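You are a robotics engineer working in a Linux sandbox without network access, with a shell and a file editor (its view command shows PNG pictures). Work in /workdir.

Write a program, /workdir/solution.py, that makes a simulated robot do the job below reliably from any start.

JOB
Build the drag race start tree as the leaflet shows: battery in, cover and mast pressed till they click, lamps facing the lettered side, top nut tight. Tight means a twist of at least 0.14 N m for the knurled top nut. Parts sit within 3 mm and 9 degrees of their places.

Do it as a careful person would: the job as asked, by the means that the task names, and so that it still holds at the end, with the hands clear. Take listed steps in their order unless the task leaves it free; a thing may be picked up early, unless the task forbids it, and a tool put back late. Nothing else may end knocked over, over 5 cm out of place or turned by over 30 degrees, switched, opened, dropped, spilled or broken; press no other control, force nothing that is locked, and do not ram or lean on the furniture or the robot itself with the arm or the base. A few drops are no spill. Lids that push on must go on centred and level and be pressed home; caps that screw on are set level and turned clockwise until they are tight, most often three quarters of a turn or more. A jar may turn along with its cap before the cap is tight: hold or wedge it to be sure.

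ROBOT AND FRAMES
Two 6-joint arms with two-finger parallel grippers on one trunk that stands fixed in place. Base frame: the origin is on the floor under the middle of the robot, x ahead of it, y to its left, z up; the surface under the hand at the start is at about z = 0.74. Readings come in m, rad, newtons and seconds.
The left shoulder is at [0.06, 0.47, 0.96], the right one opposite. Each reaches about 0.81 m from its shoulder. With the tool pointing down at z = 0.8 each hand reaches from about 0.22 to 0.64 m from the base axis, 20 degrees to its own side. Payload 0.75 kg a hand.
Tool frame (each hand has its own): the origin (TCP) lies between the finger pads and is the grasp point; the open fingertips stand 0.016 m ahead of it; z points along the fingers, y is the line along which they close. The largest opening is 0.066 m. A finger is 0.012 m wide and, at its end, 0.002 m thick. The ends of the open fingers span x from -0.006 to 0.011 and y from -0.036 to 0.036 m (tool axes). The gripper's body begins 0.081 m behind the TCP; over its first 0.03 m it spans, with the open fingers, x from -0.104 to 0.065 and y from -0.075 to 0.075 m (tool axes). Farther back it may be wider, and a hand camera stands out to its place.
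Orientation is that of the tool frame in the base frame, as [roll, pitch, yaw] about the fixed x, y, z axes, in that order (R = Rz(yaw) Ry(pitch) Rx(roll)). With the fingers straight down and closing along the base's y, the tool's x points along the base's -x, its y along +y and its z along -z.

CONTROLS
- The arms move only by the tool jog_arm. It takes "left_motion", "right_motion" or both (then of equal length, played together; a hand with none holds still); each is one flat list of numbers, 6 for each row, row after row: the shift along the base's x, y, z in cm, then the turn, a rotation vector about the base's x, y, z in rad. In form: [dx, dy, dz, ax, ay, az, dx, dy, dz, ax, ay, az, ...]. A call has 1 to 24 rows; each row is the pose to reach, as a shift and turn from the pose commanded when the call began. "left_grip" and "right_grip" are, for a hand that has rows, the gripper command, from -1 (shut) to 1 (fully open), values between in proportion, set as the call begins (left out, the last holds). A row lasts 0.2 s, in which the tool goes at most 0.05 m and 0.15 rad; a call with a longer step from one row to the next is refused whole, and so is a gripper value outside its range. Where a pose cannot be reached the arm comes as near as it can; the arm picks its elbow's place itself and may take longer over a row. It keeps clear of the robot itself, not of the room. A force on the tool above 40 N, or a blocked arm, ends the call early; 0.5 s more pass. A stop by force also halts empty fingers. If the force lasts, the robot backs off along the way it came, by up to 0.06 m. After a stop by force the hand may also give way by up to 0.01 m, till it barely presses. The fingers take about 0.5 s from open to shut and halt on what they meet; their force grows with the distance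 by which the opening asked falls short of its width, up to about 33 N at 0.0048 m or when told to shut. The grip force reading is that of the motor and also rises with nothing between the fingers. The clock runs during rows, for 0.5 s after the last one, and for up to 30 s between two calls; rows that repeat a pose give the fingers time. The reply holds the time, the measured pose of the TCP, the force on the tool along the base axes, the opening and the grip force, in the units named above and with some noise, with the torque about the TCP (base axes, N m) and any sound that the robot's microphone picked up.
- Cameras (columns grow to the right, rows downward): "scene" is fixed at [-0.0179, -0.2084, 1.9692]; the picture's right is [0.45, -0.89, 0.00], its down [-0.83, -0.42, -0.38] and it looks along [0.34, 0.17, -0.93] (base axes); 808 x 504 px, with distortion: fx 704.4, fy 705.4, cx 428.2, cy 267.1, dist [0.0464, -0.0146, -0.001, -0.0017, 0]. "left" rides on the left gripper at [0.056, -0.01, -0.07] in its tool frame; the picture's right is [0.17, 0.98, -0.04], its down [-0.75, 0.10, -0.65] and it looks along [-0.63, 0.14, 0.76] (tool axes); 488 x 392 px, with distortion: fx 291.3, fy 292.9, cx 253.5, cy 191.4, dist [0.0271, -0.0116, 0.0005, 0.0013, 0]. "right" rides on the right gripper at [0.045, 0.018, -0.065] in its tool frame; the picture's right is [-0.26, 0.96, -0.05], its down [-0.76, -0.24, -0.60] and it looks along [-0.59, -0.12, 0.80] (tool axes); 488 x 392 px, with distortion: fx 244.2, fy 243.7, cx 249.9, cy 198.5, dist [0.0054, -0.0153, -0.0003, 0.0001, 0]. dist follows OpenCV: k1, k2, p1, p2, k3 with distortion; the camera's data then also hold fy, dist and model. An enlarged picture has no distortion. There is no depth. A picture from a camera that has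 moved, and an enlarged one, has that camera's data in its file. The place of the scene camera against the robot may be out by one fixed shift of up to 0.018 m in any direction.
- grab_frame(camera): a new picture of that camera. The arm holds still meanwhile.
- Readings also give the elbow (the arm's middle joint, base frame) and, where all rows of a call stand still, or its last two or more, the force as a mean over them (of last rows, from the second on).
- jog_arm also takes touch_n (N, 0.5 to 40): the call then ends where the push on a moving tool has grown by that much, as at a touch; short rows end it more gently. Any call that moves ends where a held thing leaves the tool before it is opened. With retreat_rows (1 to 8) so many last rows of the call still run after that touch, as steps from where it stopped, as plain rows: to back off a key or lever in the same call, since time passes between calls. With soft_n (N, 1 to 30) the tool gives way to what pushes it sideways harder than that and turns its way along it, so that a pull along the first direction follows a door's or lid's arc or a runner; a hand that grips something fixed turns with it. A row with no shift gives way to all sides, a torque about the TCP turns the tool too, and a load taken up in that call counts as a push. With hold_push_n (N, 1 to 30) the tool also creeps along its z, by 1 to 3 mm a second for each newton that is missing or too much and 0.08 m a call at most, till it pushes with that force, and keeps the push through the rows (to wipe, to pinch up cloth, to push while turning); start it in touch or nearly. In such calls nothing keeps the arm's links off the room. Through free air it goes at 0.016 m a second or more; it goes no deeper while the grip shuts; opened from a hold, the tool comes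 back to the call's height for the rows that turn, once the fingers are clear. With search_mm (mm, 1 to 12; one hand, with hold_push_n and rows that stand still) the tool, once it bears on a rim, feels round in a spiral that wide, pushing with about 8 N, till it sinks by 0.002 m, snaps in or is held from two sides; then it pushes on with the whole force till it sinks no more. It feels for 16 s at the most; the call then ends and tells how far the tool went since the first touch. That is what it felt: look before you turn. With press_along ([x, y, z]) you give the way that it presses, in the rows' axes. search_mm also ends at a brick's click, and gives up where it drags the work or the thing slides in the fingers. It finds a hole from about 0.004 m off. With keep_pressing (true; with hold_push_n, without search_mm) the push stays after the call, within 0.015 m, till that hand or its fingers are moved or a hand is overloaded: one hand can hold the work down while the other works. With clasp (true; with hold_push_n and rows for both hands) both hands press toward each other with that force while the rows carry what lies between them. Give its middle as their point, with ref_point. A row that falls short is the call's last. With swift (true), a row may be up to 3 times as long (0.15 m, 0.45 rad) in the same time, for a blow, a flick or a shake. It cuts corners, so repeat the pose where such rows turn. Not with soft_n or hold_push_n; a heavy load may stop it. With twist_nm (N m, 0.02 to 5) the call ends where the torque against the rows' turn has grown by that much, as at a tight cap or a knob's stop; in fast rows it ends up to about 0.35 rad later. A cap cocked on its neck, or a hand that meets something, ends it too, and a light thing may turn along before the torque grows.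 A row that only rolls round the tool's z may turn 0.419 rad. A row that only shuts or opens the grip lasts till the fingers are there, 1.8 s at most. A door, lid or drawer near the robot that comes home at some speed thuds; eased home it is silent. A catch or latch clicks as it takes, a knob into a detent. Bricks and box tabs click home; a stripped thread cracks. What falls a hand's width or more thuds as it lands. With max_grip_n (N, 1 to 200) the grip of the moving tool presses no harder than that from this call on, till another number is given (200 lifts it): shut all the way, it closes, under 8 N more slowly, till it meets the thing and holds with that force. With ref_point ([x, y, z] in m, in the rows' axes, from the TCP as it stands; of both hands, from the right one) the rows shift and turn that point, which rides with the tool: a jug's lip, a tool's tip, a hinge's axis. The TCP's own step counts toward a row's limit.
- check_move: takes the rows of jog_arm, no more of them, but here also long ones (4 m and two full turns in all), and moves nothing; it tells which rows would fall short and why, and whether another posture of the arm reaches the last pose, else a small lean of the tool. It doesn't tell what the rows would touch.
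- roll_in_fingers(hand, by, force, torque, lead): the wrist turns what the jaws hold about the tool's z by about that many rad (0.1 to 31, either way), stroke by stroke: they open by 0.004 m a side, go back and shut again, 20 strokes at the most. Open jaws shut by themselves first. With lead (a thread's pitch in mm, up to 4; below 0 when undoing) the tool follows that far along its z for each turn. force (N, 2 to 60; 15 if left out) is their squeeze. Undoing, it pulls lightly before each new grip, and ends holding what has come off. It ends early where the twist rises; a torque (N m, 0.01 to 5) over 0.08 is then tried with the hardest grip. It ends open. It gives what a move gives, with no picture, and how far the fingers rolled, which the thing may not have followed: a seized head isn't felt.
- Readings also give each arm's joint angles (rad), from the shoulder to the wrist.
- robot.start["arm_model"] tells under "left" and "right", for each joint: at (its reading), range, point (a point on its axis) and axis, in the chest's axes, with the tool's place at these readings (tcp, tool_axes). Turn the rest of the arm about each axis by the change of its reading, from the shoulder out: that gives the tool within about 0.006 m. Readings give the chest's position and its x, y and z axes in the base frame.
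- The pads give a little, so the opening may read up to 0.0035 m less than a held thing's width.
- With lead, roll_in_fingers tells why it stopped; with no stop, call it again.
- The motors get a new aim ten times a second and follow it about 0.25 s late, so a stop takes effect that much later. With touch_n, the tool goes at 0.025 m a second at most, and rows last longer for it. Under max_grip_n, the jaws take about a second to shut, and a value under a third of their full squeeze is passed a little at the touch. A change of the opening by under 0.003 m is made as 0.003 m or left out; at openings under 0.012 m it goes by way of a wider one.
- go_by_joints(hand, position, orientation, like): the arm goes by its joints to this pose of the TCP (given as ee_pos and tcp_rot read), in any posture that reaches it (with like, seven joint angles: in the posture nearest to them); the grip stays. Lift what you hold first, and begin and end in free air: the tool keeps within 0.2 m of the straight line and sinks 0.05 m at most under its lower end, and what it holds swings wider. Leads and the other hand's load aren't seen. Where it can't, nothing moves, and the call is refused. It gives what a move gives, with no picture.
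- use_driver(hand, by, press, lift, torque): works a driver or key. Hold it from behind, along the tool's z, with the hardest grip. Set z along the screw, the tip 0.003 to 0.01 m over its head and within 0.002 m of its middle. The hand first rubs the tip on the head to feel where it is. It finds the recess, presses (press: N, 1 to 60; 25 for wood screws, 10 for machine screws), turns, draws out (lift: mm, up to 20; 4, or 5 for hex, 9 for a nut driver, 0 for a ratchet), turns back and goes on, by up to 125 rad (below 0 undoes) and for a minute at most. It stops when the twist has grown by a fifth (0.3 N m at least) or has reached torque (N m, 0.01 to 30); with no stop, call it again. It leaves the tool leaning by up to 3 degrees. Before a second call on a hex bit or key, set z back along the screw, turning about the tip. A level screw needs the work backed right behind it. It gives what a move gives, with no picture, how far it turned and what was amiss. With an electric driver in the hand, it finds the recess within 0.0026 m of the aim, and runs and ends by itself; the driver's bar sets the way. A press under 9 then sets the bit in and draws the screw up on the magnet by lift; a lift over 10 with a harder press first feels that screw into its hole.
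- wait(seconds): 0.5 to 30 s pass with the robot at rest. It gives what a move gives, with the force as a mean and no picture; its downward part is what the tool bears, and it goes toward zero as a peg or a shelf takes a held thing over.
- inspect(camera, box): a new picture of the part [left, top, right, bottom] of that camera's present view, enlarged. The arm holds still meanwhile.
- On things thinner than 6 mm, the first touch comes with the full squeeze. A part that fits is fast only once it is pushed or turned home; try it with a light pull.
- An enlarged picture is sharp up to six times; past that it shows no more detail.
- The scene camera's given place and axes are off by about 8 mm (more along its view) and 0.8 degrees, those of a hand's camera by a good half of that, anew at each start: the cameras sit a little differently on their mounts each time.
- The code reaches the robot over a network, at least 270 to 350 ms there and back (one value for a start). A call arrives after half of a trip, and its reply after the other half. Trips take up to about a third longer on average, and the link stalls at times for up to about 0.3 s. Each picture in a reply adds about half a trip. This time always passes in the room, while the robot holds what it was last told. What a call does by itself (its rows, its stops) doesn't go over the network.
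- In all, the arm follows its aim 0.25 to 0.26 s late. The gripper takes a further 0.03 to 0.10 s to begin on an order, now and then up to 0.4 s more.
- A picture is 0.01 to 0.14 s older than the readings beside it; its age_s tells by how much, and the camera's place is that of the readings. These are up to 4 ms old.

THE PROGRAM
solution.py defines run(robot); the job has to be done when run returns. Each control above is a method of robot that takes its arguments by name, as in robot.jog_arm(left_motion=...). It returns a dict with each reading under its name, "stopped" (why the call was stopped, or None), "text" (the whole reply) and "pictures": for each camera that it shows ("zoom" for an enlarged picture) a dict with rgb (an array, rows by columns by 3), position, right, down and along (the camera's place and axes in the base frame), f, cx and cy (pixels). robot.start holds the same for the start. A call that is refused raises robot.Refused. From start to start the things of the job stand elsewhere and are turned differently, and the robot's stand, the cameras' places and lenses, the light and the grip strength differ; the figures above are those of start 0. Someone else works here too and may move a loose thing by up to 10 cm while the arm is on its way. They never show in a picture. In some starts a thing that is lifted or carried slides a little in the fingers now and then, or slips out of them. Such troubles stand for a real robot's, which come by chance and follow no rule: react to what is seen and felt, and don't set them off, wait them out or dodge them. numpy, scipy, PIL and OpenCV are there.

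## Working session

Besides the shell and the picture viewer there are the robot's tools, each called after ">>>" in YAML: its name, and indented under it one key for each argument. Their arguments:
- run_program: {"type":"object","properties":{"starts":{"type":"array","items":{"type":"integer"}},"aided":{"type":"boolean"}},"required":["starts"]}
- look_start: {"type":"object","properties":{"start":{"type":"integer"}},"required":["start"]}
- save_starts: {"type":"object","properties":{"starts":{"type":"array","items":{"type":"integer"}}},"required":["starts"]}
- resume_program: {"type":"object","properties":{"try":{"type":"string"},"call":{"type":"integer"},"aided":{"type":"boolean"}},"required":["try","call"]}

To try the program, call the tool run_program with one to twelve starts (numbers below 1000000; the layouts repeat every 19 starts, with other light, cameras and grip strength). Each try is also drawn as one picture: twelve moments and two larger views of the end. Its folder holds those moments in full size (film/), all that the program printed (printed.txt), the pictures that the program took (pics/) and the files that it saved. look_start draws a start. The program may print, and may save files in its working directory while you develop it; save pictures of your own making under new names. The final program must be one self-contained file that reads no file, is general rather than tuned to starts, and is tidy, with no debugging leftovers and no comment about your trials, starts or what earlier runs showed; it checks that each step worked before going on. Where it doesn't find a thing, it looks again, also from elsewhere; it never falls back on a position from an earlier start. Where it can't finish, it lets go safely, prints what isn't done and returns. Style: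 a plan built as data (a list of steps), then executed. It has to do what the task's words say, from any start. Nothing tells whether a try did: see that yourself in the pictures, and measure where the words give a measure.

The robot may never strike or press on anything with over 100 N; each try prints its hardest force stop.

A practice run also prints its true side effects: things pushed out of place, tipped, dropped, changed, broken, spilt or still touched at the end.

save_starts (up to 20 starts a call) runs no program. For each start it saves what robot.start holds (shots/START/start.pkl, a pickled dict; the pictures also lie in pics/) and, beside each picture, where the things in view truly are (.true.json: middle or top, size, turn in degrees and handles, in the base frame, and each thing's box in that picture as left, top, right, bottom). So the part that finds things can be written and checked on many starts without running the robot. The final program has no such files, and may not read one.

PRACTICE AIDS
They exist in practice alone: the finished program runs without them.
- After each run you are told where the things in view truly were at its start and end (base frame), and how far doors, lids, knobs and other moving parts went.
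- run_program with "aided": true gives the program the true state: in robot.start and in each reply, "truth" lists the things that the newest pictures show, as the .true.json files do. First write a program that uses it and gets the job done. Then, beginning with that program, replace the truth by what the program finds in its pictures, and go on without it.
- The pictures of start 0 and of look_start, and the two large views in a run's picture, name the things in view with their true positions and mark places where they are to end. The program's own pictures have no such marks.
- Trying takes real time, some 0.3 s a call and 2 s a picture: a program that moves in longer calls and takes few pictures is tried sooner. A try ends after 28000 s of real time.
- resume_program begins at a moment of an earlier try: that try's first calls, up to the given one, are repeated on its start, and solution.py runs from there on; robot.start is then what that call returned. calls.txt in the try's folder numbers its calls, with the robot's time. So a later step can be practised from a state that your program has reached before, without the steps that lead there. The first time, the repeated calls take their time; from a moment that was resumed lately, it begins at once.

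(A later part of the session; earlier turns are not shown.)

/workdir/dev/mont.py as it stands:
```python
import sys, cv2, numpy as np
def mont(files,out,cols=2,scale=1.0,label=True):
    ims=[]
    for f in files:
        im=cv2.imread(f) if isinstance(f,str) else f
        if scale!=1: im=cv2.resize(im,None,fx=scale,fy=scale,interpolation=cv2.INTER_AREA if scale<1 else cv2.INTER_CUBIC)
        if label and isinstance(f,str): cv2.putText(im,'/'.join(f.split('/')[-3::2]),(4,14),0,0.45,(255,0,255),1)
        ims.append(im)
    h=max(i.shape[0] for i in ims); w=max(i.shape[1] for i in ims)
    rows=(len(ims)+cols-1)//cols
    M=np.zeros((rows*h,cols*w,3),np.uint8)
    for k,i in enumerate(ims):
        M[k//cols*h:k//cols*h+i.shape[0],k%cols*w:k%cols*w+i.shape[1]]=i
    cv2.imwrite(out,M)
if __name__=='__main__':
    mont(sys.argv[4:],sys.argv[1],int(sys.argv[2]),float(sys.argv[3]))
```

>>> run_program:
  starts: [1]
  aided: true

```text
start 1: the program ran to its end; ended at 165 s after 173 calls; force stops 0; side effects: none; picture: runs/004_start1/film.png
truly, at the start (base frame, m): start tree base middle [0.464, -0.212, 0.768], turned 68.0 degrees; block battery middle [0.264, -0.178, 0.758], turned 173.0 degrees; red lamp pod middle [0.488, -0.027, 0.759], turned -131.0 degrees; green lamp pod middle [0.364, -0.122, 0.759], turned 171.0 degrees; amber lamp pod middle [0.426, 0.048, 0.759], turned -131.0 degrees; amber lamp pod middle [0.307, 0.054, 0.759], turned -141.0 degrees; amber lamp pod middle [0.3, -0.055, 0.759], turned -66.0 degrees; white lamp pod middle [0.353, -0.307, 0.759], turned -1.0 degrees; battery cover middle [0.348, -0.202, 0.76], turned -29.0 degrees; square mast middle [0.429, -0.354, 0.833], turned -100.0 degrees; knurled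 top nut middle [0.364, -0.024, 0.759], turned 11.0 degrees; boxed car middle [0.328, -0.501, 0.762], turned -68.0 degrees; start tree leaflet middle [0.636, -0.24, 0.88], turned -99.0 degrees; flat teal box left side middle [0.346, -0.666, 0.749], turned to 0.0 degrees (shut 90.0, open 0.0); flat teal box left back ear middle [0.435, -0.682, 0.749], turned to 0.0 degrees (shut 90.0, open 0.0); flat teal box left lid wing middle [0.521, -0.706, 0.749], turned to 0.0 degrees (shut 90.0, open 0.0)
truly, at the end (base frame, m): start tree base middle [0.464, -0.212, 0.768], turned 68.0 degrees; block battery middle [0.264, -0.178, 0.758], turned 173.0 degrees; red lamp pod middle [0.488, -0.027, 0.759], turned -131.0 degrees; green lamp pod middle [0.364, -0.122, 0.759], turned 171.0 degrees; amber lamp pod middle [0.426, 0.048, 0.759], turned -131.0 degrees; amber lamp pod middle [0.307, 0.054, 0.759], turned -141.0 degrees; amber lamp pod middle [0.3, -0.055, 0.759], turned -66.0 degrees; white lamp pod middle [0.353, -0.307, 0.759], turned -1.0 degrees; battery cover middle [0.348, -0.202, 0.76], turned -29.0 degrees; square mast middle [0.429, -0.354, 0.833], turned -100.0 degrees; knurled top nut middle [0.364, -0.024, 0.759], turned 11.0 degrees; start tree leaflet middle [0.636, -0.24, 0.88], turned -99.0 degrees; boxed car middle [0.328, -0.501, 0.762], turned -68.0 degrees
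truly, parts that move: flat teal box left side turns from 90 (shut) to 0 (open) degrees: 0 at the start, 0 to 0 on the way, 0 at the end; flat teal box left back ear turns from 90 (shut) to 0 (open) degrees: 0 at the start, 0 to 0 on the way, 0 at the end; flat teal box left lid wing turns from 90 (shut) to 0 (open) degrees: 0 at the start, 0 to 0 on the way, 0 at the end
, 0.93, 0.841]
1 -1 [0.3489, -0.1497, 0.8287] [3.129, 0.014, 3.14] [5.4, 4.4, 0.0] [0.838, 0.452, 0.0, 1.744, -0.002, 0.929, 0.841]
1 -1 [0.3482, -0.1504, 0.8278] [3.131, 0.012, 3.14] [3.9, 5.7, -1.2] [0.838, 0.452, 0.0, 1.749, -0.002, 0.927, 0.84]
1 -1 [0.3478, -0.1508, 0.8273] [3.133, 0.012, 3.142] [5.3, 5.6, -1.6] [0.838, 0.452, 0.0, 1.751, -0.002, 0.925, 0.84]
2 1 [0.3468, -0.1517, 0.8266] [3.135, 0.011, 3.141] [5.3, 6.9, -2.3] [0.838, 0.452, 0.0, 1.752, -0.002, 0.925, 0.84]
2 1 [0.3468, -0.1517, 0.8266] [3.135, 0.011, 3.141] [5.0, 6.2, -2.7] [0.838, 0.452, 0.0, 1.752, -0.002, 0.925, 0.838]
2 1 [0.3467, -0.1519, 0.8266] [3.135, 0.009, 3.141] [4.3, 5.5, -3.3] [0.838, 0.452, 0.0, 1.752, -0.002, 0.927, 0.838]
2 1 [0.3464, -0.1524, 0.8265] [3.138, 0.007, -3.141] [3.1, 4.9, -4.5] [0.838, 0.452, 0.0, 1.752, -0.002, 0.93, 0.838]
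2 1 [0.3462, -0.1526, 0.828] [3.138, 0.007, -3.141] [3.8, 5.6, -4.6] [0.838, 0.449, 0.0, 1.752, -0.002, 0.934, 0.838]
2 1 [0.3459, -0.153, 0.828] [3.14, 0.005, -3.14] [3.4, 4.2, -5.5] [0.838, 0.449, 0.0, 1.752, -0.002, 0.937, 0.838]
2 1 [0.3456, -0.153, 0.8292] [3.14, 0.005, -3.14] [4.0, 4.8, -4.8] [0.838, 0.445, 0.0, 1.752, -0.002, 0.939, 0.838]
2 1 [0.3451, -0.1539, 0.8292] [-3.14, 0.002, -3.14] [0.2, 1.5, -4.8] [0.838, 0.445, 0.0, 1.752, -0.002, 0.942, 0.836]
2 -1 [0.3451, -0.154, 0.8292] [-3.14, 0.002, -3.14] [1.1, 2.8, -5.0] [0.838, 0.445, 0.0, 1.752, -0.002, 0.944, 0.836]
2 -1 [0.3451, -0.154, 0.8292] [-3.14, 0.002, -3.14] [0.1, 2.0, -4.3] [0.838, 0.445, 0.0, 1.752, -0.002, 0.944, 0.836]
2 -1 [0.3453, -0.1537, 0.8292] [3.142, 0.003, -3.14] [0.6, 2.0, -3.6] [0.838, 0.445, 0.0, 1.752, -0.002, 0.942, 0.836]
2 -1 [0.3463, -0.1526, 0.8293] [3.136, 0.007, -3.14] [2.0, 2.8, -2.5] [0.838, 0.445, 0.0, 1.752, -0.002, 0.935, 0.836]
2 -1 [0.3466, -0.1522, 0.8293] [3.134, 0.009, -3.14] [1.3, 3.2, -1.1] [0.838, 0.445, 0.0, 1.752, -0.002, 0.932, 0.836]
2 -1 [0.3466, -0.1522, 0.8293] [3.134, 0.009, -3.14] [1.4, 2.6, -1.3] [0.838, 0.445, 0.0, 1.752, -0.002, 0.932, 0.836]
2 -1 [0.3468, -0.1519, 0.8291] [3.134, 0.011, -3.14] [-0.1, 0.7, -0.6] [0.838, 0.445, 0.0, 1.752, -0.002, 0.93, 0.836]
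2 -1 [0.3472, -0.1514, 0.8291] [3.131, 0.012, -3.14] [1.3, 1.6, -1.0] [0.838, 0.445, 0.0, 1.752, -0.002, 0.927, 0.836]
0.5 0.0499 0.1 158.2
0 0.033 0.0 159.9
-0.5 0.0169 0.0 161.7
-1 0.0 26.3 163.4
right hand would fall short: row 1 (row 1: joint 2 at its end (1 is at the shoulder); short by 0.576 m and 0.0 rad; no clear posture reaches the last pose from here)
```

```bash
cd /workdir; ls runs/004_start1; grep -v "^\(1.0\|.*dict_keys\)" runs/004_start1/printed.txt | head -62 | cut -c1-170;  sed -n 3,4p runs/004_start1/printed.txt; P=runs/004_start1/pics; ls $P/*.png | wc -l; python3 dev/mont.py tmp/a.png 3 1 $(ls $P/*.png | sed -n '4,9p;31,33p;37,39p')
```

```text
calls.txt
film
film.png
log.pkl
pics
printed.txt
solution.py
/workdir/runs/004_start1
[0.35, -0.15, 0.9] 0 [0.3487, -0.153, 0.9015] [-3.134, 0.0, 3.14] [-5.3, -7.8, -0.7] None 1.3
   after [0.3491, -0.1526, 0.9011] [-3.136, 0.0, 3.138] [-5.4, -6.9, -0.5]
[0.35, -0.15, 0.84] 0 [0.3523, -0.1468, 0.8439] [3.133, 0.012, 3.136] [0.3, 0.6, 3.2] None 4.7
   after [0.3524, -0.1467, 0.8436] [3.133, 0.012, 3.136] [0.4, 1.3, 4.1]
[0.35, -0.15, 0.84] 1.0 [0.3469, -0.1487, 0.8381] [3.129, -0.005, -2.145] [-2.0, -1.2, 2.4] None 9.0
   after [0.3469, -0.1487, 0.8381] [3.13, -0.005, -2.138] [-0.6, -1.6, 2.4]
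[0.35, -0.15, 0.84] 2.0 [0.3471, -0.15, 0.8382] [3.128, 0.005, -1.143] [-3.9, -2.8, 1.2] None 13.3
   after [0.3471, -0.15, 0.8382] [3.128, 0.005, -1.141] [-4.0, -2.4, -0.1]
[0.35, -0.15, 0.84] 3.0 [0.3499, -0.1507, 0.8392] [3.14, 0.019, -0.141] [-2.0, -3.2, 0.3] None 17.6
   after [0.3499, -0.1507, 0.8392] [3.14, 0.019, -0.139] [-3.2, -2.6, 1.7]
[0.35, -0.15, 0.84] 0.5 [0.3529, -0.1539, 0.8401] [-3.121, -0.03, -2.641] [-2.4, -4.2, 1.9] None 22.9
   after [0.353, -0.1539, 0.8401] [-3.121, -0.03, -2.642] [-2.5, -4.4, 0.2]
[0.35, -0.15, 0.84] -1.0 [0.3514, -0.1478, 0.8401] [-3.128, 0.023, 2.142] [0.9, -0.4, 1.3] None 28.0
   after [0.3514, -0.1478, 0.8401] [-3.128, 0.022, 2.14] [0.9, -0.5, 1.7]
[0.42, 0.0, 0.84] 0 [0.4197, -0.0005, 0.835] [-3.138, -0.019, 3.129] [-11.6, -15.7, 0.5] None 32.5
   after [0.4199, -0.0002, 0.8346] [-3.136, -0.019, 3.135] [-11.9, -16.4, 0.1]
[0.42, 0.0, 0.84] 1.5 [0.4182, 0.0015, 0.8403] [3.105, -0.009, -1.641] [-6.2, -6.7, 0.8] None 37.2
   after [0.4185, 0.0019, 0.8403] [3.107, -0.007, -1.639] [-2.7, -2.2, 1.8]
[0.46, -0.15, 0.86] 0 [0.4571, -0.1479, 0.8529] [-3.107, -0.007, -3.126] [11.3, 9.4, -2.9] None 42.1
   after [0.4568, -0.1481, 0.8527] [-3.107, -0.007, -3.127] [11.4, 9.0, -3.0]
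[0.28, -0.2, 0.84] 1.0 [0.2845, -0.2006, 0.849] [3.113, -0.001, -2.164] [5.8, 5.7, -3.5] None 47.9
   after [0.2842, -0.201, 0.8489] [3.114, -0.002, -2.162] [5.9, 6.6, -3.2]
[0.3, -0.055, 0.8] -1.15 [0.3001, -0.061, 0.8015] [-3.121, 0.042, 2.004] [-4.3, -8.9, 1.7] None 53.3
   after [0.3004, -0.0605, 0.8011] [-3.121, 0.042, 2.004] [-4.3, -9.3, 2.1]
[0.42, -0.15, 0.98] 0 [0.4182, -0.144, 0.9704] [-3.127, -0.044, 3.135] [-1.4, -0.6, -3.5] None 57.8
   after [0.4183, -0.1435, 0.9712] [-3.129, -0.042, 3.14] [-2.8, -1.0, -5.1]
0 1 [0.3535, -0.1522, 0.8351] [3.121, 0.023, 3.14] [-0.2, -1.6, 2.6] [0.826, 0.436, 0.0, 1.745, -0.002, 0.93, 0.827]
0 1 [0.3531, -0.1524, 0.8329] [3.122, 0.019, 3.14] [-2.6, -2.9, 2.0] [0.826, 0.442, 0.0, 1.745, -0.002, 0.93, 0.827]
0 1 [0.3531, -0.1524, 0.8328] [3.124, 0.019, 3.14] [-2.5, -2.9, 2.6] [0.826, 0.442, 0.0, 1.745, -0.002, 0.93, 0.827]
0 1 [0.3527, -0.1526, 0.8317] [3.126, 0.017, 3.14] [-5.2, -5.8, 1.6] [0.826, 0.443, 0.0, 1.745, -0.002, 0.93, 0.827]
0 1 [0.3526, -0.1528, 0.8313] [3.126, 0.016, 3.14] [-5.2, -5.6, 1.4] [0.826, 0.445, 0.0, 1.745, -0.002, 0.93, 0.827]
0 1 [0.353, -0.1527, 0.8308] [3.128, 0.016, -3.14] [-6.8, -5.5, 0.6] [0.826, 0.447, 0.0, 1.744, -0.002, 0.93, 0.826]
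0 1 [0.3531, -0.1525, 0.8311] [3.128, 0.016, -3.14] [-6.3, -5.8, 1.7] [0.826, 0.447, 0.0, 1.742, -0.002, 0.932, 0.826]
0 1 [0.3541, -0.1516, 0.8307] [3.128, 0.016, -3.14] [-6.9, -6.2, 0.7] [0.826, 0.452, 0.0, 1.737, -0.002, 0.932, 0.824]
0 -1 [0.3541, -0.1516, 0.8307] [3.128, 0.016, -3.14] [-4.8, -4.4, 0.6] [0.826, 0.452, 0.0, 1.737, -0.002, 0.932, 0.824]
0 -1 [0.3541, -0.1516, 0.8307] [3.128, 0.016, -3.14] [-2.8, -2.0, 0.5] [0.826, 0.452, 0.0, 1.737, -0.002, 0.932, 0.824]
0 -1 [0.3541, -0.1516, 0.8307] [3.128, 0.016, -3.14] [1.1, 0.9, 1.6] [0.826, 0.452, 0.0, 1.737, -0.002, 0.932, 0.824]
0 -1 [0.3543, -0.1514, 0.8307] [3.126, 0.017, -3.14] [4.0, 3.3, 1.2] [0.826, 0.452, 0.0, 1.737, -0.002, 0.93, 0.824]
0 -1 [0.3543, -0.1514, 0.8307] [3.126, 0.017, -3.14] [3.6, 3.1, 0.5] [0.826, 0.452, 0.0, 1.737, -0.002, 0.93, 0.824]
0 -1 [0.3535, -0.1519, 0.83] [3.128, 0.016, -3.142] [3.9, 3.8, 0.6] [0.826, 0.452, 0.0, 1.74, -0.002, 0.93, 0.826]
0 -1 [0.3528, -0.1528, 0.8291] [3.129, 0.014, 3.142] [5.5, 4.6, -0.5] [0.826, 0.452, 0.0, 1.744, -0.002, 0.929, 0.826]
0 -1 [0.3516, -0.154, 0.8277] [3.131, 0.012, 3.14] [5.1, 4.6, -1.8] [0.826, 0.452, 0.0, 1.747, -0.002, 0.927, 0.829]
1 1 [0.3511, -0.1533, 0.8277] [3.133, 0.012, 3.14] [3.6, 2.4, -1.4] [0.829, 0.452, 0.0, 1.749, -0.002, 0.927, 0.831]
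1 1 [0.351, -0.1532, 0.8277] [3.133, 0.012, 3.14] [1.1, 0.6, -0.7] [0.829, 0.452, 0.0, 1.749, -0.002, 0.927, 0.831]
1 1 [0.3498, -0.1527, 0.8277] [3.133, 0.012, 3.14] [0.9, -0.9, -0.1] [0.833, 0.452, 0.0, 1.749, -0.002, 0.927, 0.834]
1 1 [0.3495, -0.1522, 0.8277] [3.133, 0.01, 3.138] [-1.3, -3.9, -1.0] [0.833, 0.452, 0.0, 1.749, -0.002, 0.929, 0.836]
1 1 [0.3493, -0.1518, 0.828] [3.133, 0.01, 3.14] [-3.2, -5.4, -1.7] [0.834, 0.452, 0.0, 1.747, -0.002, 0.929, 0.838]
1 1 [0.3501, -0.1499, 0.8296] [3.131, 0.014, 3.14] [-4.5, -6.0, -0.1] [0.836, 0.452, 0.0, 1.74, -0.002, 0.932, 0.838]
1 1 [0.3493, -0.1493, 0.8294] [3.131, 0.014, 3.14] [-3.0, -6.4, 0.2] [0.838, 0.452, 0.0, 1.74, -0.002, 0.932, 0.841]
1 1 [0.3501, -0.1484, 0.8304] [3.128, 0.015, 3.14] [-4.9, -6.4, 0.4] [0.838, 0.452, 0.0, 1.737, -0.002, 0.934, 0.841]
1 -1 [0.3501, -0.1484, 0.8304] [3.128, 0.015, 3.14] [-4.5, -7.0, 0.4] [0.838, 0.452, 0.0, 1.737, -0.002, 0.934, 0.841]
1 -1 [0.3501, -0.1483, 0.8304] [3.128, 0.015, 3.14] [0.9, -0.6, 0.9] [0.838, 0.452, 0.0, 1.737, -0.002, 0.932, 0.841]
1 -1 [0.3502, -0.1483, 0.8304] [3.128, 0.015, 3.14] [0.8, -0.7, 1.2] [0.838, 0.452, 0.0, 1.737, -0.002, 0.932, 0.841]
1 -1 [0.3503, -0.1482, 0.8303] [3.126, 0.017, 3.14] [3.0, 4.3, 0.5] [0.838, 0.452, 0.0, 1.738, -0.002, 0.93, 0.841]
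1 -1 [0.3495, -0.149, 0.8294] [3.129, 0.014, 3.14] [3.1, 4.0, -0.7] [0.838, 0.452, 0.0, 1.742, -0.002, 0.93, 0.841]
1 -1 [0.3489, -0.1497, 0.8287] [3.129, 0.014, 3.14] [5.4, 4.4, 0.0] [0.838, 0.452, 0.0, 1.744, -0.002, 0.929, 0.841]
1 -1 [0.3482, -0.1504, 0.8278] [3.131, 0.012, 3.14] [3.9, 5.7, -1.2] [0.838, 0.452, 0.0, 1.749, -0.002, 0.927, 0.84]
1 -1 [0.3478, -0.1508, 0.8273] [3.133, 0.012, 3.142] [5.3, 5.6, -1.6] [0.838, 0.452, 0.0, 1.751, -0.002, 0.925, 0.84]
2 1 [0.3468, -0.1517, 0.8266] [3.135, 0.011, 3.141] [5.3, 6.9, -2.3] [0.838, 0.452, 0.0, 1.752, -0.002, 0.925, 0.84]
2 1 [0.3468, -0.1517, 0.8266] [3.135, 0.011, 3.141] [5.0, 6.2, -2.7] [0.838, 0.452, 0.0, 1.752, -0.002, 0.925, 0.838]
2 1 [0.3467, -0.1519, 0.8266] [3.135, 0.009, 3.141] [4.3, 5.5, -3.3] [0.838, 0.452, 0.0, 1.752, -0.002, 0.927, 0.838]
taken dict_keys(['stopped', 'text', 'taken', 'truth', 'pictures'])
1.01 times; it has an f, cx and cy of its own (392, 488, 3)
94
```

View /workdir/tmp/a.png

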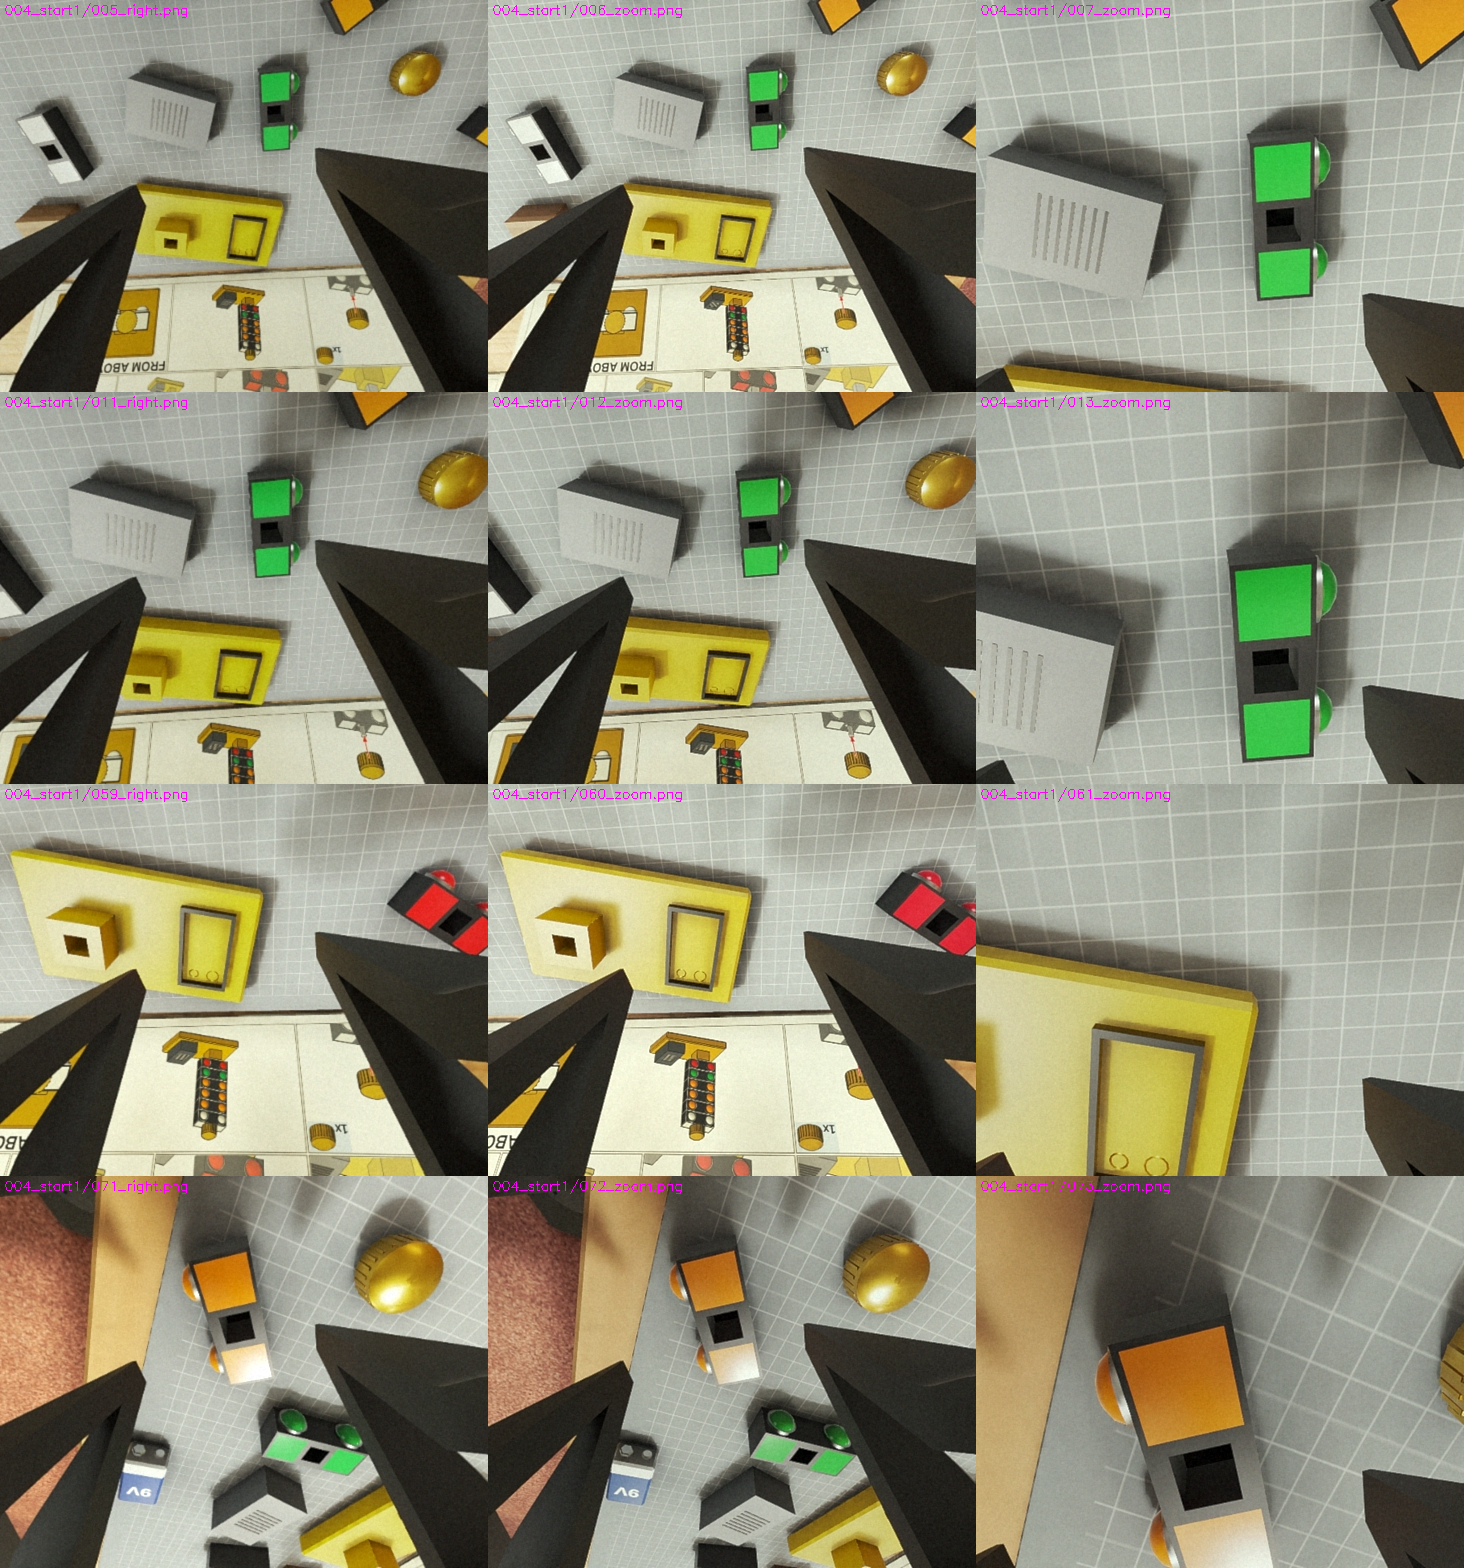

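```bash
cd /workdir && mkdir -p src && cat > src/a_geom.py <<'E'
import cv2
import numpy as np
from scipy.spatial.transform import Rotation

MM = 0.001
UP = np.array([0.0, 0.0, 1.0])
DOWN = np.diag([-1.0, 1.0, -1.0])


# ---------------------------------------------------------------- geometry

def turn(vector):
    return Rotation.from_rotvec(np.array(vector, float)).as_matrix()


def turn_of(matrix):
    return Rotation.from_matrix(matrix).as_rotvec()


def about_z(angle):
    return turn([0.0, 0.0, angle])


def frame(axes=None, origin=(0.0, 0.0, 0.0)):
    """A rigid pose as a 4 x 4 matrix."""
    pose = np.eye(4)
    if axes is not None:
        pose[:3, :3] = axes
    pose[:3, 3] = origin
    return pose


def shift(x=0.0, y=0.0, z=0.0):
    return frame(None, (x, y, z))


def upright(origin, yaw):
    return frame(about_z(yaw), origin)


def inverse(pose):
    return frame(pose[:3, :3].T, -pose[:3, :3].T @ pose[:3, 3])


def apply(pose, points):
    return np.asarray(points, float) @ pose[:3, :3].T + pose[:3, 3]


def yaw_of(pose):
    return float(np.arctan2(pose[1, 0] - pose[0, 1], pose[0, 0] + pose[1, 1]))


def tilt_of(pose):
    return float(np.arccos(np.clip(pose[2, 2], -1.0, 1.0)))


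def gap(pose, goal):
    """Shift and turn, along the outer axes, that lead from one pose to another."""
    return np.r_[goal[:3, 3] - pose[:3, 3], turn_of(goal[:3, :3] @ pose[:3, :3].T)]


def nudged(pose, step):
    return frame(turn(step[3:6]) @ pose[:3, :3], pose[:3, 3] + step[:3])


def wrap(angle, period=2 * np.pi):
    return (angle + period / 2) % period - period / 2


def norm(vectors):
    return np.linalg.norm(vectors, axis=-1)


def unit(vectors):
    vectors = np.asarray(vectors, float)
    return vectors / np.maximum(norm(vectors), 1e-12)[..., None]

E
cat > dev/t_view.py <<'E'
PITCH=0.01
class View:
    def __init__(self, picture):
        rgb = np.ascontiguousarray(picture["rgb"]).astype(np.uint8)
        self.f, self.cx, self.cy = (float(picture[k]) for k in ("f", "cx", "cy"))
        if picture.get("dist") is not None:
            lens = np.array([[self.f, 0, self.cx], [0, picture.get("fy", self.f), self.cy], [0, 0, 1]])
            ideal = np.array([[self.f, 0, self.cx], [0, self.f, self.cy], [0, 0, 1]])
            maps = cv2.initUndistortRectifyMap(lens, np.array(picture["dist"], float), None, ideal, rgb.shape[1::-1], cv2.CV_32FC1)
            rgb = cv2.remap(rgb, *maps, cv2.INTER_CUBIC, borderMode=cv2.BORDER_REPLICATE)
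        self.rgb = rgb
        self.given = frame(Rotation.from_matrix(np.column_stack([picture[k] for k in ("right", "down", "along")])).as_matrix(), picture["position"])
        self.pose = self.given.copy()
    def project(self, points):
        p = (np.asarray(points) - self.pose[:3, 3]) @ self.pose[:3, :3]
        return p[..., :2] / np.maximum(p[..., 2:], 1e-3) * self.f + (self.cx, self.cy)
    def rays(self, px):
        px=np.asarray(px,float)
        return np.concatenate([(px - (self.cx, self.cy)) / self.f, np.ones(px.shape[:-1] + (1,))], -1)
    def on_level(self,px,z):
        d=self.rays(px)@self.pose[:3,:3].T
        return self.pose[:3,3]+d*((z-self.pose[2,3])/d[...,2:])

def ridges(view, sigma):
    grey = np.log(view.rgb.astype(np.float32).mean(2) + 12)
    g = cv2.GaussianBlur(grey, (0, 0), sigma)
    gx, gy = cv2.Sobel(g, -1, 1, 0, scale=1/8), cv2.Sobel(g, -1, 0, 1, scale=1/8)
    xx, yy, xy = cv2.Sobel(g, -1, 2, 0, scale=1/4), cv2.Sobel(g, -1, 0, 2, scale=1/4), cv2.Sobel(g, -1, 1, 1, scale=1/4)
    bend = np.hypot((xx - yy) / 2, xy) - (xx + yy) / 2
    w = np.clip(bend,0,None)
    a = 0.5*np.arctan2(cv2.GaussianBlur(-2*xy*w,(0,0),sigma*1.3), cv2.GaussianBlur((yy-xx)*w,(0,0),sigma*1.3))
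    nx, ny = np.cos(a), np.sin(a)
    off = (gx*nx+gy*ny)/np.maximum(bend,1e-6)
    k=2*int(2.5*sigma)+1
    span = cv2.morphologyEx(g, cv2.MORPH_GRADIENT, np.ones((k,k),np.uint8))
    ok = (np.abs(off)<0.55)&(bend*sigma**2>0.006)&(span<0.35)&(g>np.log(55))
    ok[:4]=ok[-4:]=False; ok[:,:4]=ok[:,-4:]=False
    r,c=np.nonzero(ok)
    n=np.c_[nx[ok],ny[ok]]
    return np.c_[c,r]+n*off[ok][:,None], n, (bend*sigma**2)[ok]

def grid_pose(view, mat, pitch=PITCH, dbg=False):
    """camera pose in world given mat frame; lateral position nearest to prior"""
    prior = inverse(mat) @ view.pose
    R, t = prior[:3,:3], prior[:3,3].copy()
    sigma=float(np.clip(0.00035*view.f/t[2],0.9,2.5))
    px, n, s = ridges(view, sigma)
    rays = view.rays(px)
    d = rays@R.T
    # keep points where cells are large enough
    cell = view.f*pitch*d[:,2]**2/t[2]/norm(d)*norm(rays)**0
    ok=(d[:,2]<-0.2)&(cell>3.5*sigma)
    idx=np.nonzero(ok)[0]
    if len(idx)<200: return None
    idx=idx[s[idx]>=np.quantile(s[idx],0.4)]
    idx=idx[::max(1,len(idx)//5000)]
    rays,n,px=rays[idx],n[idx],px[idx]
    def misfit(R):
        out=[]
        for k in (0,1):
            e=unit(R[k,:2]-rays[:,:2]*R[k,2])
            out.append((e*n).sum(1))
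        return np.array(out)
    for tol in (0.25,0.2,0.15,0.1,0.1,0.07,0.07,0.05,0.05,0.05):
        m=misfit(R); fam=np.abs(m).argmin(0); ar=np.arange(len(fam)); r=m[fam,ar]
        J=np.stack([(misfit(turn(np.eye(3)[k]*1e-4)@R)[fam,ar]-r)/1e-4 for k in range(3)],1)
        w=1/(1+(r/tol)**2)**2
        R=turn(-1.3*np.linalg.solve(J.T@(J*w[:,None])+np.eye(3)*0.3,J.T@(w*r)))@R
    keep=np.abs(r)<0.2
    rays,n,fam,px=rays[keep],n[keep],fam[keep],px[keep]
    ar=np.arange(len(fam)); ax=1-fam
    def ground(R,t,rays=rays):
        d=rays@R.T
        return (t[:2]-d[:,:2]/d[:,2:]*t[2])
    uv=ground(R,np.array([0,0,1.0]))
    # densest patch
    sub=uv[::max(1,len(uv)//150)]
    rad=max(0.035,0.1*t[2])/t[2]
    centre=sub[np.argmax((norm(sub[:,None]-uv[None,::5])<rad).sum(1))]
    dist=norm(uv-centre)/rad
    near=dist<1
    u=(uv-centre)[ar,ax]
    hs=t[2]+np.linspace(-1,1,121)*min(0.03+0.03*t[2],0.3*t[2])
    z=np.array([np.exp(2j*np.pi*hs[:,None]*u[near&(ax==k)][None]/pitch).sum(1) for k in (0,1)])
    b=np.abs(z).sum(0).argmax()
    t=np.r_[-np.angle(z[:,b])/2/np.pi*pitch-centre*hs[b],hs[b]]
    for reach,tol in ((1,1.5),(1.3,1.5),(1.7,1.5),(2.2,1),(3,1),(4.5,1),(7,.7),(20,.5),(20,.5)):
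        g=ground(R,t)[ar,ax]
        per_px=np.abs(ground(R,t,rays+np.c_[n,0*ar]/view.f)[ar,ax]-g)*sigma
        r=wrap(g,pitch)/per_px
        J=np.stack([(ground(R,t+np.eye(3)[k]*1e-5)[ar,ax]-g)/1e-5 for k in range(3)]+[(ground(turn(np.eye(3)[k]*1e-5)@R,t)[ar,ax]-g)/1e-5 for k in range(3)],1)/per_px[:,None]
        w=(dist<reach)/(1+(r/tol)**2)**2
        H=J.T@(J*w[:,None])+np.diag([1e4]*3+[3e3]*3)
        st=-np.linalg.solve(H,J.T@(w*r))
        t=t+st[:3]; R=turn(st[3:])@R
    good=np.abs(r)<0.5
    coh=[np.cos(2*np.pi*g[ax==k]/pitch).mean() for k in (0,1)]
    t[:2]=prior[:2,3]+wrap(t[:2]-prior[:2,3],pitch)
    info=dict(n=int(good.sum()),coh=np.round(coh,2),sd=np.sqrt(np.diag(np.linalg.inv(H)))*0.5,rms=np.sqrt((r[good]**2).mean()))
    if dbg: info.update(px=px,good=good)
    return mat@frame(R,t),info
E
cat > dev/ld.py <<'E'
import pickle, glob, json, os, cv2, numpy as np
np.set_printoptions(precision=4,suppress=True,linewidth=170)
def pic(f):
    p=json.load(open(f[:-4]+'.json')); p['rgb']=cv2.imread(f)[:,:,::-1].copy(); p['file']=f; return p
def load(run):
    log=pickle.load(open(run+'/log.pkl','rb'))
    files=sorted([f for f in glob.glob(run+'/pics/*.png') if not os.path.basename(f).startswith('000_')],key=lambda f:int(os.path.basename(f).split('_')[0]))
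    k=0; last=log[0][2]; out=[]
    for i,(n,kw,r) in enumerate(log):
        if 'left_ee_pos' in r: last=r
        if i and r.get('pictures'):
            if k<len(files): out.append((i,kw,files[k],last))
            k+=1
    return log,out
E
cat > dev/t1.py <<'E'
import sys; sys.path.insert(0,'dev')
from ld import *
exec(open('src/a_geom.py').read()); exec(open('dev/t_view.py').read())
import time
log,ps=load('runs/004_start1')
mat=upright([0.4,-0.15,0.749],np.radians(-99.6))
for i,kw,f,last in ps[:75]:
    v=View(pic(f)); t0=time.time()
    o=grid_pose(v,mat)
    if o is None: print(f,None); continue
    g=gap(v.given,o[0])
    print(f[-13:],np.round(g[:3]*1000,2),np.round(np.degrees(g[3:]),2),o[1]['n'],o[1]['coh'],round(o[1]['rms'],2),np.round(o[1]['sd']*1000,2)[[0,2,3]],round(time.time()-t0,2))
for f in sorted(glob.glob('runs/003_start1/pics/*zoom.png'))[:11]+['shots/1/pics/000_scene.png']:
    v=View(pic(f)); o=grid_pose(v,mat)
    if o is None: print(f,None); continue
    g=gap(v.given,o[0])
    print(f[-13:],v.f,np.round(g[:3]*1000,2),np.round(np.degrees(g[3:]),2),o[1]['n'],o[1]['coh'],round(o[1]['rms'],2),np.round(o[1]['sd']*1000,2)[[0,2,3]])
E
python3 dev/t1.py
```

```text
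005_right.png [ 0.5  -0.41  3.73] [-0.88 -1.18 -2.14] 3286 [0.88 0.82] 0.24 [0.06 0.03 0.27] 0.06
/006_zoom.png [ 0.83 -0.52  3.82] [-0.86 -1.1  -2.15] 3544 [0.86 0.82] 0.22 [0.05 0.03 0.28] 0.05
/007_zoom.png [ 0.82 -0.9   3.9 ] [-0.79 -1.06 -2.14] 4108 [0.86 0.86] 0.24 [0.07 0.03 0.33] 0.06
011_right.png [ 0.22 -0.37  3.67] [-0.77 -1.02 -1.94] 3062 [0.82 0.73] 0.24 [0.04 0.02 0.23] 0.05
/012_zoom.png [ 0.47 -0.45  3.71] [-0.75 -0.94 -1.94] 3378 [0.87 0.72] 0.22 [0.04 0.02 0.22] 0.05
/013_zoom.png [ 0.36 -0.42  3.82] [-0.78 -0.93 -1.95] 3214 [0.74 0.72] 0.21 [0.07 0.03 0.42] 0.05
017_right.png [-2.62  3.03  4.72] [-0.68 -0.74 -1.88] 2548 [0.75 0.69] 0.23 [0.04 0.03 0.31] 0.05
/018_zoom.png [-2.43  3.06  4.75] [-0.7  -0.68 -1.87] 3045 [0.82 0.76] 0.23 [0.04 0.03 0.29] 0.06
/019_zoom.png [-2.17  3.74  5.04] [-1.   -0.58 -1.88] 2821 [0.84 0.87] 0.21 [0.11 0.04 0.45] 0.05
023_right.png [2.43 0.39 5.31] [-0.65 -0.59 -1.91] 2596 [0.74 0.78] 0.25 [0.04 0.03 0.28] 0.05
/024_zoom.png [2.32 0.6  5.39] [-0.73 -0.64 -1.93] 3020 [0.78 0.81] 0.24 [0.03 0.03 0.26] 0.06
/025_zoom.png [3.   0.64 5.46] [-0.79 -0.48 -1.89] 2688 [0.8  0.84] 0.19 [0.08 0.03 0.52] 0.05
029_right.png [ 1.27 -4.49  5.15] [-0.78 -0.25 -1.91] 3007 [0.77 0.76] 0.24 [0.04 0.02 0.25] 0.06
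/030_zoom.png [ 1.08 -4.41  5.19] [-0.81 -0.32 -1.92] 3226 [0.83 0.78] 0.23 [0.04 0.02 0.27] 0.06
/031_zoom.png [ 1.54 -4.45  5.1 ] [-0.79 -0.23 -1.91] 2743 [0.77 0.83] 0.22 [0.08 0.03 0.45] 0.05
035_right.png [-0.21  1.85  3.98] [-0.75 -0.95 -1.88] 2879 [0.82 0.78] 0.23 [0.04 0.02 0.25] 0.05
/036_zoom.png [-0.17  1.81  3.95] [-0.75 -0.93 -1.89] 3298 [0.85 0.79] 0.23 [0.04 0.02 0.22] 0.06
/037_zoom.png [-0.3   1.83  4.09] [-0.8  -0.94 -1.91] 2949 [0.84 0.78] 0.22 [0.1  0.03 0.47] 0.06
041_right.png [1.42 4.42 3.99] [-0.86 -0.95 -1.97] 2593 [0.81 0.77] 0.24 [0.04 0.03 0.29] 0.05
/042_zoom.png [1.48 4.28 4.09] [-0.81 -0.92 -1.97] 2960 [0.83 0.8 ] 0.23 [0.04 0.03 0.26] 0.06
/043_zoom.png [1.46 4.04 4.13] [-0.69 -0.88 -1.96] 2972 [0.84 0.86] 0.23 [0.07 0.03 0.43] 0.05
047_right.png [0.59 1.41 3.67] [-0.94 -1.23 -2.68] 2757 [0.73 0.75] 0.24 [0.05 0.03 0.27] 0.05
/048_zoom.png [0.8  1.08 3.81] [-0.87 -1.15 -2.68] 3150 [0.76 0.79] 0.23 [0.05 0.03 0.25] 0.06
/049_zoom.png [0.53 1.   3.7 ] [-0.86 -1.21 -2.67] 3184 [0.86 0.87] 0.23 [0.08 0.03 0.51] 0.05
053_right.png [3.92 3.53 5.53] [-0.96 -0.87 -2.77] 2827 [0.57 0.83] 0.23 [0.04 0.02 0.23] 0.05
/054_zoom.png [3.99 3.56 5.55] [-0.98 -0.86 -2.76] 3067 [0.6  0.84] 0.21 [0.05 0.02 0.22] 0.06
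/055_zoom.png [3.89 3.38 5.52] [-0.98 -0.9  -2.78] 3375 [0.94 0.93] 0.21 [0.09 0.03 0.35] 0.05
059_right.png [0.07 0.89 3.4 ] [-1.16 -1.43 -2.25] 2139 [0.81 0.61] 0.26 [0.06 0.02 0.33] 0.05
/060_zoom.png [0.74 0.75 3.44] [-1.12 -1.23 -2.25] 2281 [0.79 0.62] 0.25 [0.05 0.02 0.22] 0.05
/061_zoom.png [1.04 0.57 3.59] [-1.08 -1.1  -2.28] 2494 [0.81 0.77] 0.24 [0.11 0.03 0.58] 0.05
065_right.png [-2.52  2.33  4.52] [-0.63 -0.79 -1.77] 2281 [0.68 0.68] 0.23 [0.05 0.04 0.29] 0.05
/066_zoom.png [-2.37  2.44  4.5 ] [-0.69 -0.75 -1.78] 2579 [0.75 0.7 ] 0.22 [0.05 0.04 0.28] 0.05
/067_zoom.png [-2.49  2.69  4.58] [-0.81 -0.77 -1.82] 2345 [0.73 0.69] 0.22 [0.12 0.07 0.91] 0.05
071_right.png [-0.02  4.39  4.23] [-0.73 -1.2  -1.92] 1889 [0.53 0.65] 0.23 [0.03 0.03 0.31] 0.05
/072_zoom.png [0.04 4.29 4.22] [-0.69 -1.18 -1.94] 2153 [0.6  0.66] 0.22 [0.03 0.03 0.28] 0.06
/073_zoom.png [-0.57  4.16  4.23] [-0.57 -1.39 -1.93] 3367 [0.74 0.8 ] 0.21 [0.08 0.05 0.68] 0.07
077_right.png [1.17 1.27 3.91] [-1.34 -1.13 -2.63] 2233 [0.67 0.64] 0.25 [0.1  0.05 0.4 ] 0.05
/078_zoom.png [1.07 0.91 3.7 ] [-1.28 -1.15 -2.63] 2686 [0.74 0.66] 0.24 [0.1  0.04 0.37] 0.05
/079_zoom.png [ 1.05 -0.53  3.75] [-1.04 -1.11 -2.6 ] 4192 [0.83 0.82] 0.24 [0.1  0.03 0.34] 0.06
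/084_zoom.png [ 0.64 -0.24  3.98] [-0.8  -0.87 -1.9 ] 2886 [0.78 0.76] 0.21 [0.09 0.03 0.46] 0.05
/086_zoom.png [ 0.25 -0.35  4.15] [-0.78 -0.91 -1.89] 2830 [0.77 0.74] 0.21 [0.09 0.03 0.47] 0.05
/088_zoom.png [ 0.26 -0.3   4.14] [-0.81 -0.9  -1.9 ] 2800 [0.78 0.75] 0.2 [0.09 0.03 0.47] 0.05
/090_zoom.png [ 0.35 -0.36  3.75] [-0.81 -0.94 -1.87] 2771 [0.76 0.69] 0.21 [0.09 0.03 0.49] 0.05
/093_zoom.png [ 0.44 -0.25  3.79] [-0.84 -0.89 -1.87] 2729 [0.78 0.75] 0.2 [0.09 0.03 0.5 ] 0.05
/095_zoom.png [ 0.46 -0.27  3.77] [-0.83 -0.88 -1.9 ] 2731 [0.77 0.73] 0.21 [0.09 0.03 0.51] 0.05
/097_zoom.png [ 0.38 -0.32  3.79] [-0.82 -0.9  -1.9 ] 2777 [0.78 0.74] 0.2 [0.09 0.03 0.49] 0.05
/100_zoom.png [ 0.24 -0.34  4.04] [-0.81 -0.91 -1.89] 2816 [0.77 0.72] 0.21 [0.09 0.03 0.49] 0.05
/102_zoom.png [ 0.26 -0.4   4.04] [-0.82 -0.9  -1.9 ] 2797 [0.79 0.75] 0.2 [0.09 0.03 0.49] 0.05
/104_zoom.png [ 0.3  -0.3   4.05] [-0.85 -0.88 -1.9 ] 2779 [0.77 0.74] 0.2 [0.09 0.03 0.49] 0.05
/106_zoom.png [ 0.26 -0.35  4.04] [-0.84 -0.9  -1.9 ] 2769 [0.76 0.73] 0.2 [0.09 0.03 0.5 ] 0.05
/109_zoom.png [ 0.23 -0.42  4.06] [-0.81 -0.91 -1.89] 2767 [0.75 0.73] 0.21 [0.09 0.03 0.49] 0.05
/111_zoom.png [ 0.24 -0.38  4.05] [-0.82 -0.9  -1.9 ] 2795 [0.77 0.73] 0.21 [0.09 0.03 0.49] 0.05
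/113_zoom.png [ 0.27 -0.31  3.88] [-0.82 -0.89 -1.89] 2738 [0.72 0.72] 0.2 [0.09 0.03 0.51] 0.05
/116_zoom.png [ 0.15 -0.21  3.87] [-0.8  -0.92 -1.89] 2693 [0.77 0.74] 0.21 [0.09 0.03 0.5 ] 0.05
/118_zoom.png [ 0.5  -0.45  4.  ] [-0.83 -0.89 -1.89] 2690 [0.79 0.71] 0.2 [0.1  0.03 0.52] 0.05
/120_zoom.png [ 0.45 -0.41  3.99] [-0.86 -0.89 -1.89] 2679 [0.76 0.75] 0.2 [0.1  0.03 0.51] 0.05
/122_zoom.png [ 0.45 -0.44  3.99] [-0.86 -0.89 -1.89] 2728 [0.76 0.74] 0.2 [0.1  0.03 0.52] 0.05
/125_zoom.png [ 0.35 -0.23  3.99] [-0.8  -0.9  -1.89] 2776 [0.75 0.77] 0.2 [0.09 0.03 0.5 ] 0.05
/127_zoom.png [ 0.44 -0.23  3.62] [-0.84 -0.9  -1.88] 2844 [0.76 0.77] 0.2 [0.09 0.03 0.49] 0.05
/129_zoom.png [ 0.4  -0.24  3.55] [-0.82 -0.91 -1.88] 2786 [0.74 0.74] 0.2 [0.09 0.03 0.5 ] 0.05
/131_zoom.png [ 0.45 -0.25  3.66] [-0.88 -0.88 -1.92] 2881 [0.73 0.72] 0.21 [0.09 0.03 0.49] 0.06
/134_zoom.png [0.44 0.04 3.77] [-0.85 -0.89 -1.9 ] 2893 [0.76 0.78] 0.2 [0.09 0.03 0.49] 0.05
/136_zoom.png [0.59 0.07 3.66] [-0.9  -0.89 -1.91] 2886 [0.78 0.77] 0.21 [0.09 0.03 0.5 ] 0.05
/138_zoom.png [0.5  0.16 3.61] [-0.94 -0.93 -1.91] 2913 [0.76 0.78] 0.2 [0.09 0.03 0.49] 0.05
/140_zoom.png [ 0.5  -0.04  3.61] [-0.88 -0.91 -1.9 ] 2903 [0.73 0.75] 0.21 [0.09 0.03 0.5 ] 0.05
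/143_zoom.png [0.51 0.   3.62] [-0.89 -0.91 -1.91] 2892 [0.75 0.75] 0.21 [0.09 0.03 0.49] 0.05
/145_zoom.png [ 0.56 -0.    3.71] [-0.87 -0.9  -1.9 ] 2948 [0.74 0.76] 0.21 [0.09 0.03 0.49] 0.05
/147_zoom.png [ 0.38 -0.31  3.65] [-0.89 -0.89 -1.9 ] 2923 [0.76 0.75] 0.21 [0.09 0.03 0.5 ] 0.05
/149_zoom.png [ 0.3  -0.16  3.91] [-0.9  -0.86 -1.9 ] 2888 [0.74 0.73] 0.2 [0.09 0.03 0.48] 0.05
/151_zoom.png [ 0.17 -0.15  3.66] [-0.83 -0.9  -1.88] 2849 [0.75 0.77] 0.2 [0.09 0.03 0.51] 0.05
/154_zoom.png [ 0.22 -0.14  3.59] [-0.84 -0.9  -1.88] 2850 [0.74 0.74] 0.21 [0.09 0.03 0.52] 0.06
/156_zoom.png [ 0.46 -0.51  3.84] [-0.8  -0.95 -1.87] 2813 [0.78 0.79] 0.2 [0.1  0.03 0.55] 0.05
/158_zoom.png [ 0.44 -0.53  3.82] [-0.79 -0.95 -1.88] 2738 [0.74 0.76] 0.2 [0.1  0.03 0.56] 0.05
/160_zoom.png [ 0.47 -0.52  3.68] [-0.82 -0.95 -1.87] 2836 [0.79 0.79] 0.21 [0.1  0.03 0.57] 0.05
/163_zoom.png [ 0.2  -0.55  3.91] [-0.81 -0.96 -1.88] 2815 [0.76 0.78] 0.21 [0.1  0.03 0.57] 0.05
/002_zoom.png 2524.9 [ 2.02 -1.68  1.33] [ 0.5  -0.39 -0.33] 4147 [0.97 0.95] 0.25 [0.21 0.13 0.27]
/003_zoom.png 7084.0 [-0.75 -1.94  4.2 ] [-0.1  -0.41 -0.38] 3193 [1. 1.] 0.14 [1.49 0.56 1.24]
/004_zoom.png 6407.8 [ 4.45 -0.24  5.49] [ 0.38 -0.18 -0.33] 5711 [0.98 0.98] 0.15 [0.38 0.25 0.36]
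/006_zoom.png 6067.7 [4.16 1.68 5.14] [ 0.27 -0.2  -0.34] 5997 [0.98 0.99] 0.13 [0.48 0.23 0.48]
/007_zoom.png 6407.8 [ 1.95 -2.61  0.79] [-0.02 -0.82 -0.61] 4837 [1.   0.99] 0.26 [0.56 0.39 0.5 ]
/008_zoom.png 6174.0 [-2.58  0.92  7.77] [-0.29 -0.48 -0.41] 4208 [1.   0.99] 0.17 [0.59 0.5  0.64]
/009_zoom.png 5965.0 [4.21 1.2  5.25] [ 0.29 -0.2  -0.31] 4771 [0.99 0.99] 0.15 [0.66 0.4  0.63]
/010_zoom.png 5882.0 [2.28 0.46 1.59] [ 0.35 -0.37 -0.29] 5142 [1.   0.99] 0.16 [0.58 0.29 0.6 ]
/011_zoom.png 5579.4 [ 0.72 -0.49  2.14] [ 0.42 -0.45 -0.32] 5604 [0.99 1.  ] 0.16 [0.53 0.23 0.54]
/012_zoom.png 2066.0 [ 1.74 -0.37  0.7 ] [ 0.4  -0.42 -0.29] 4272 [0.97 0.94] 0.23 [0.26 0.15 0.29]
/013_zoom.png 10706.8 [2.77 0.78 5.17] [ 0.31 -0.28 -0.33] 3948 [1. 1.] 0.12 [0.62 0.33 0.5 ]
000_scene.png 683.7 [1.57 1.4  1.46] [ 0.27 -0.4  -0.32] 731 [0.35 0.27] 0.26 [0.44 0.37 0.45]
```

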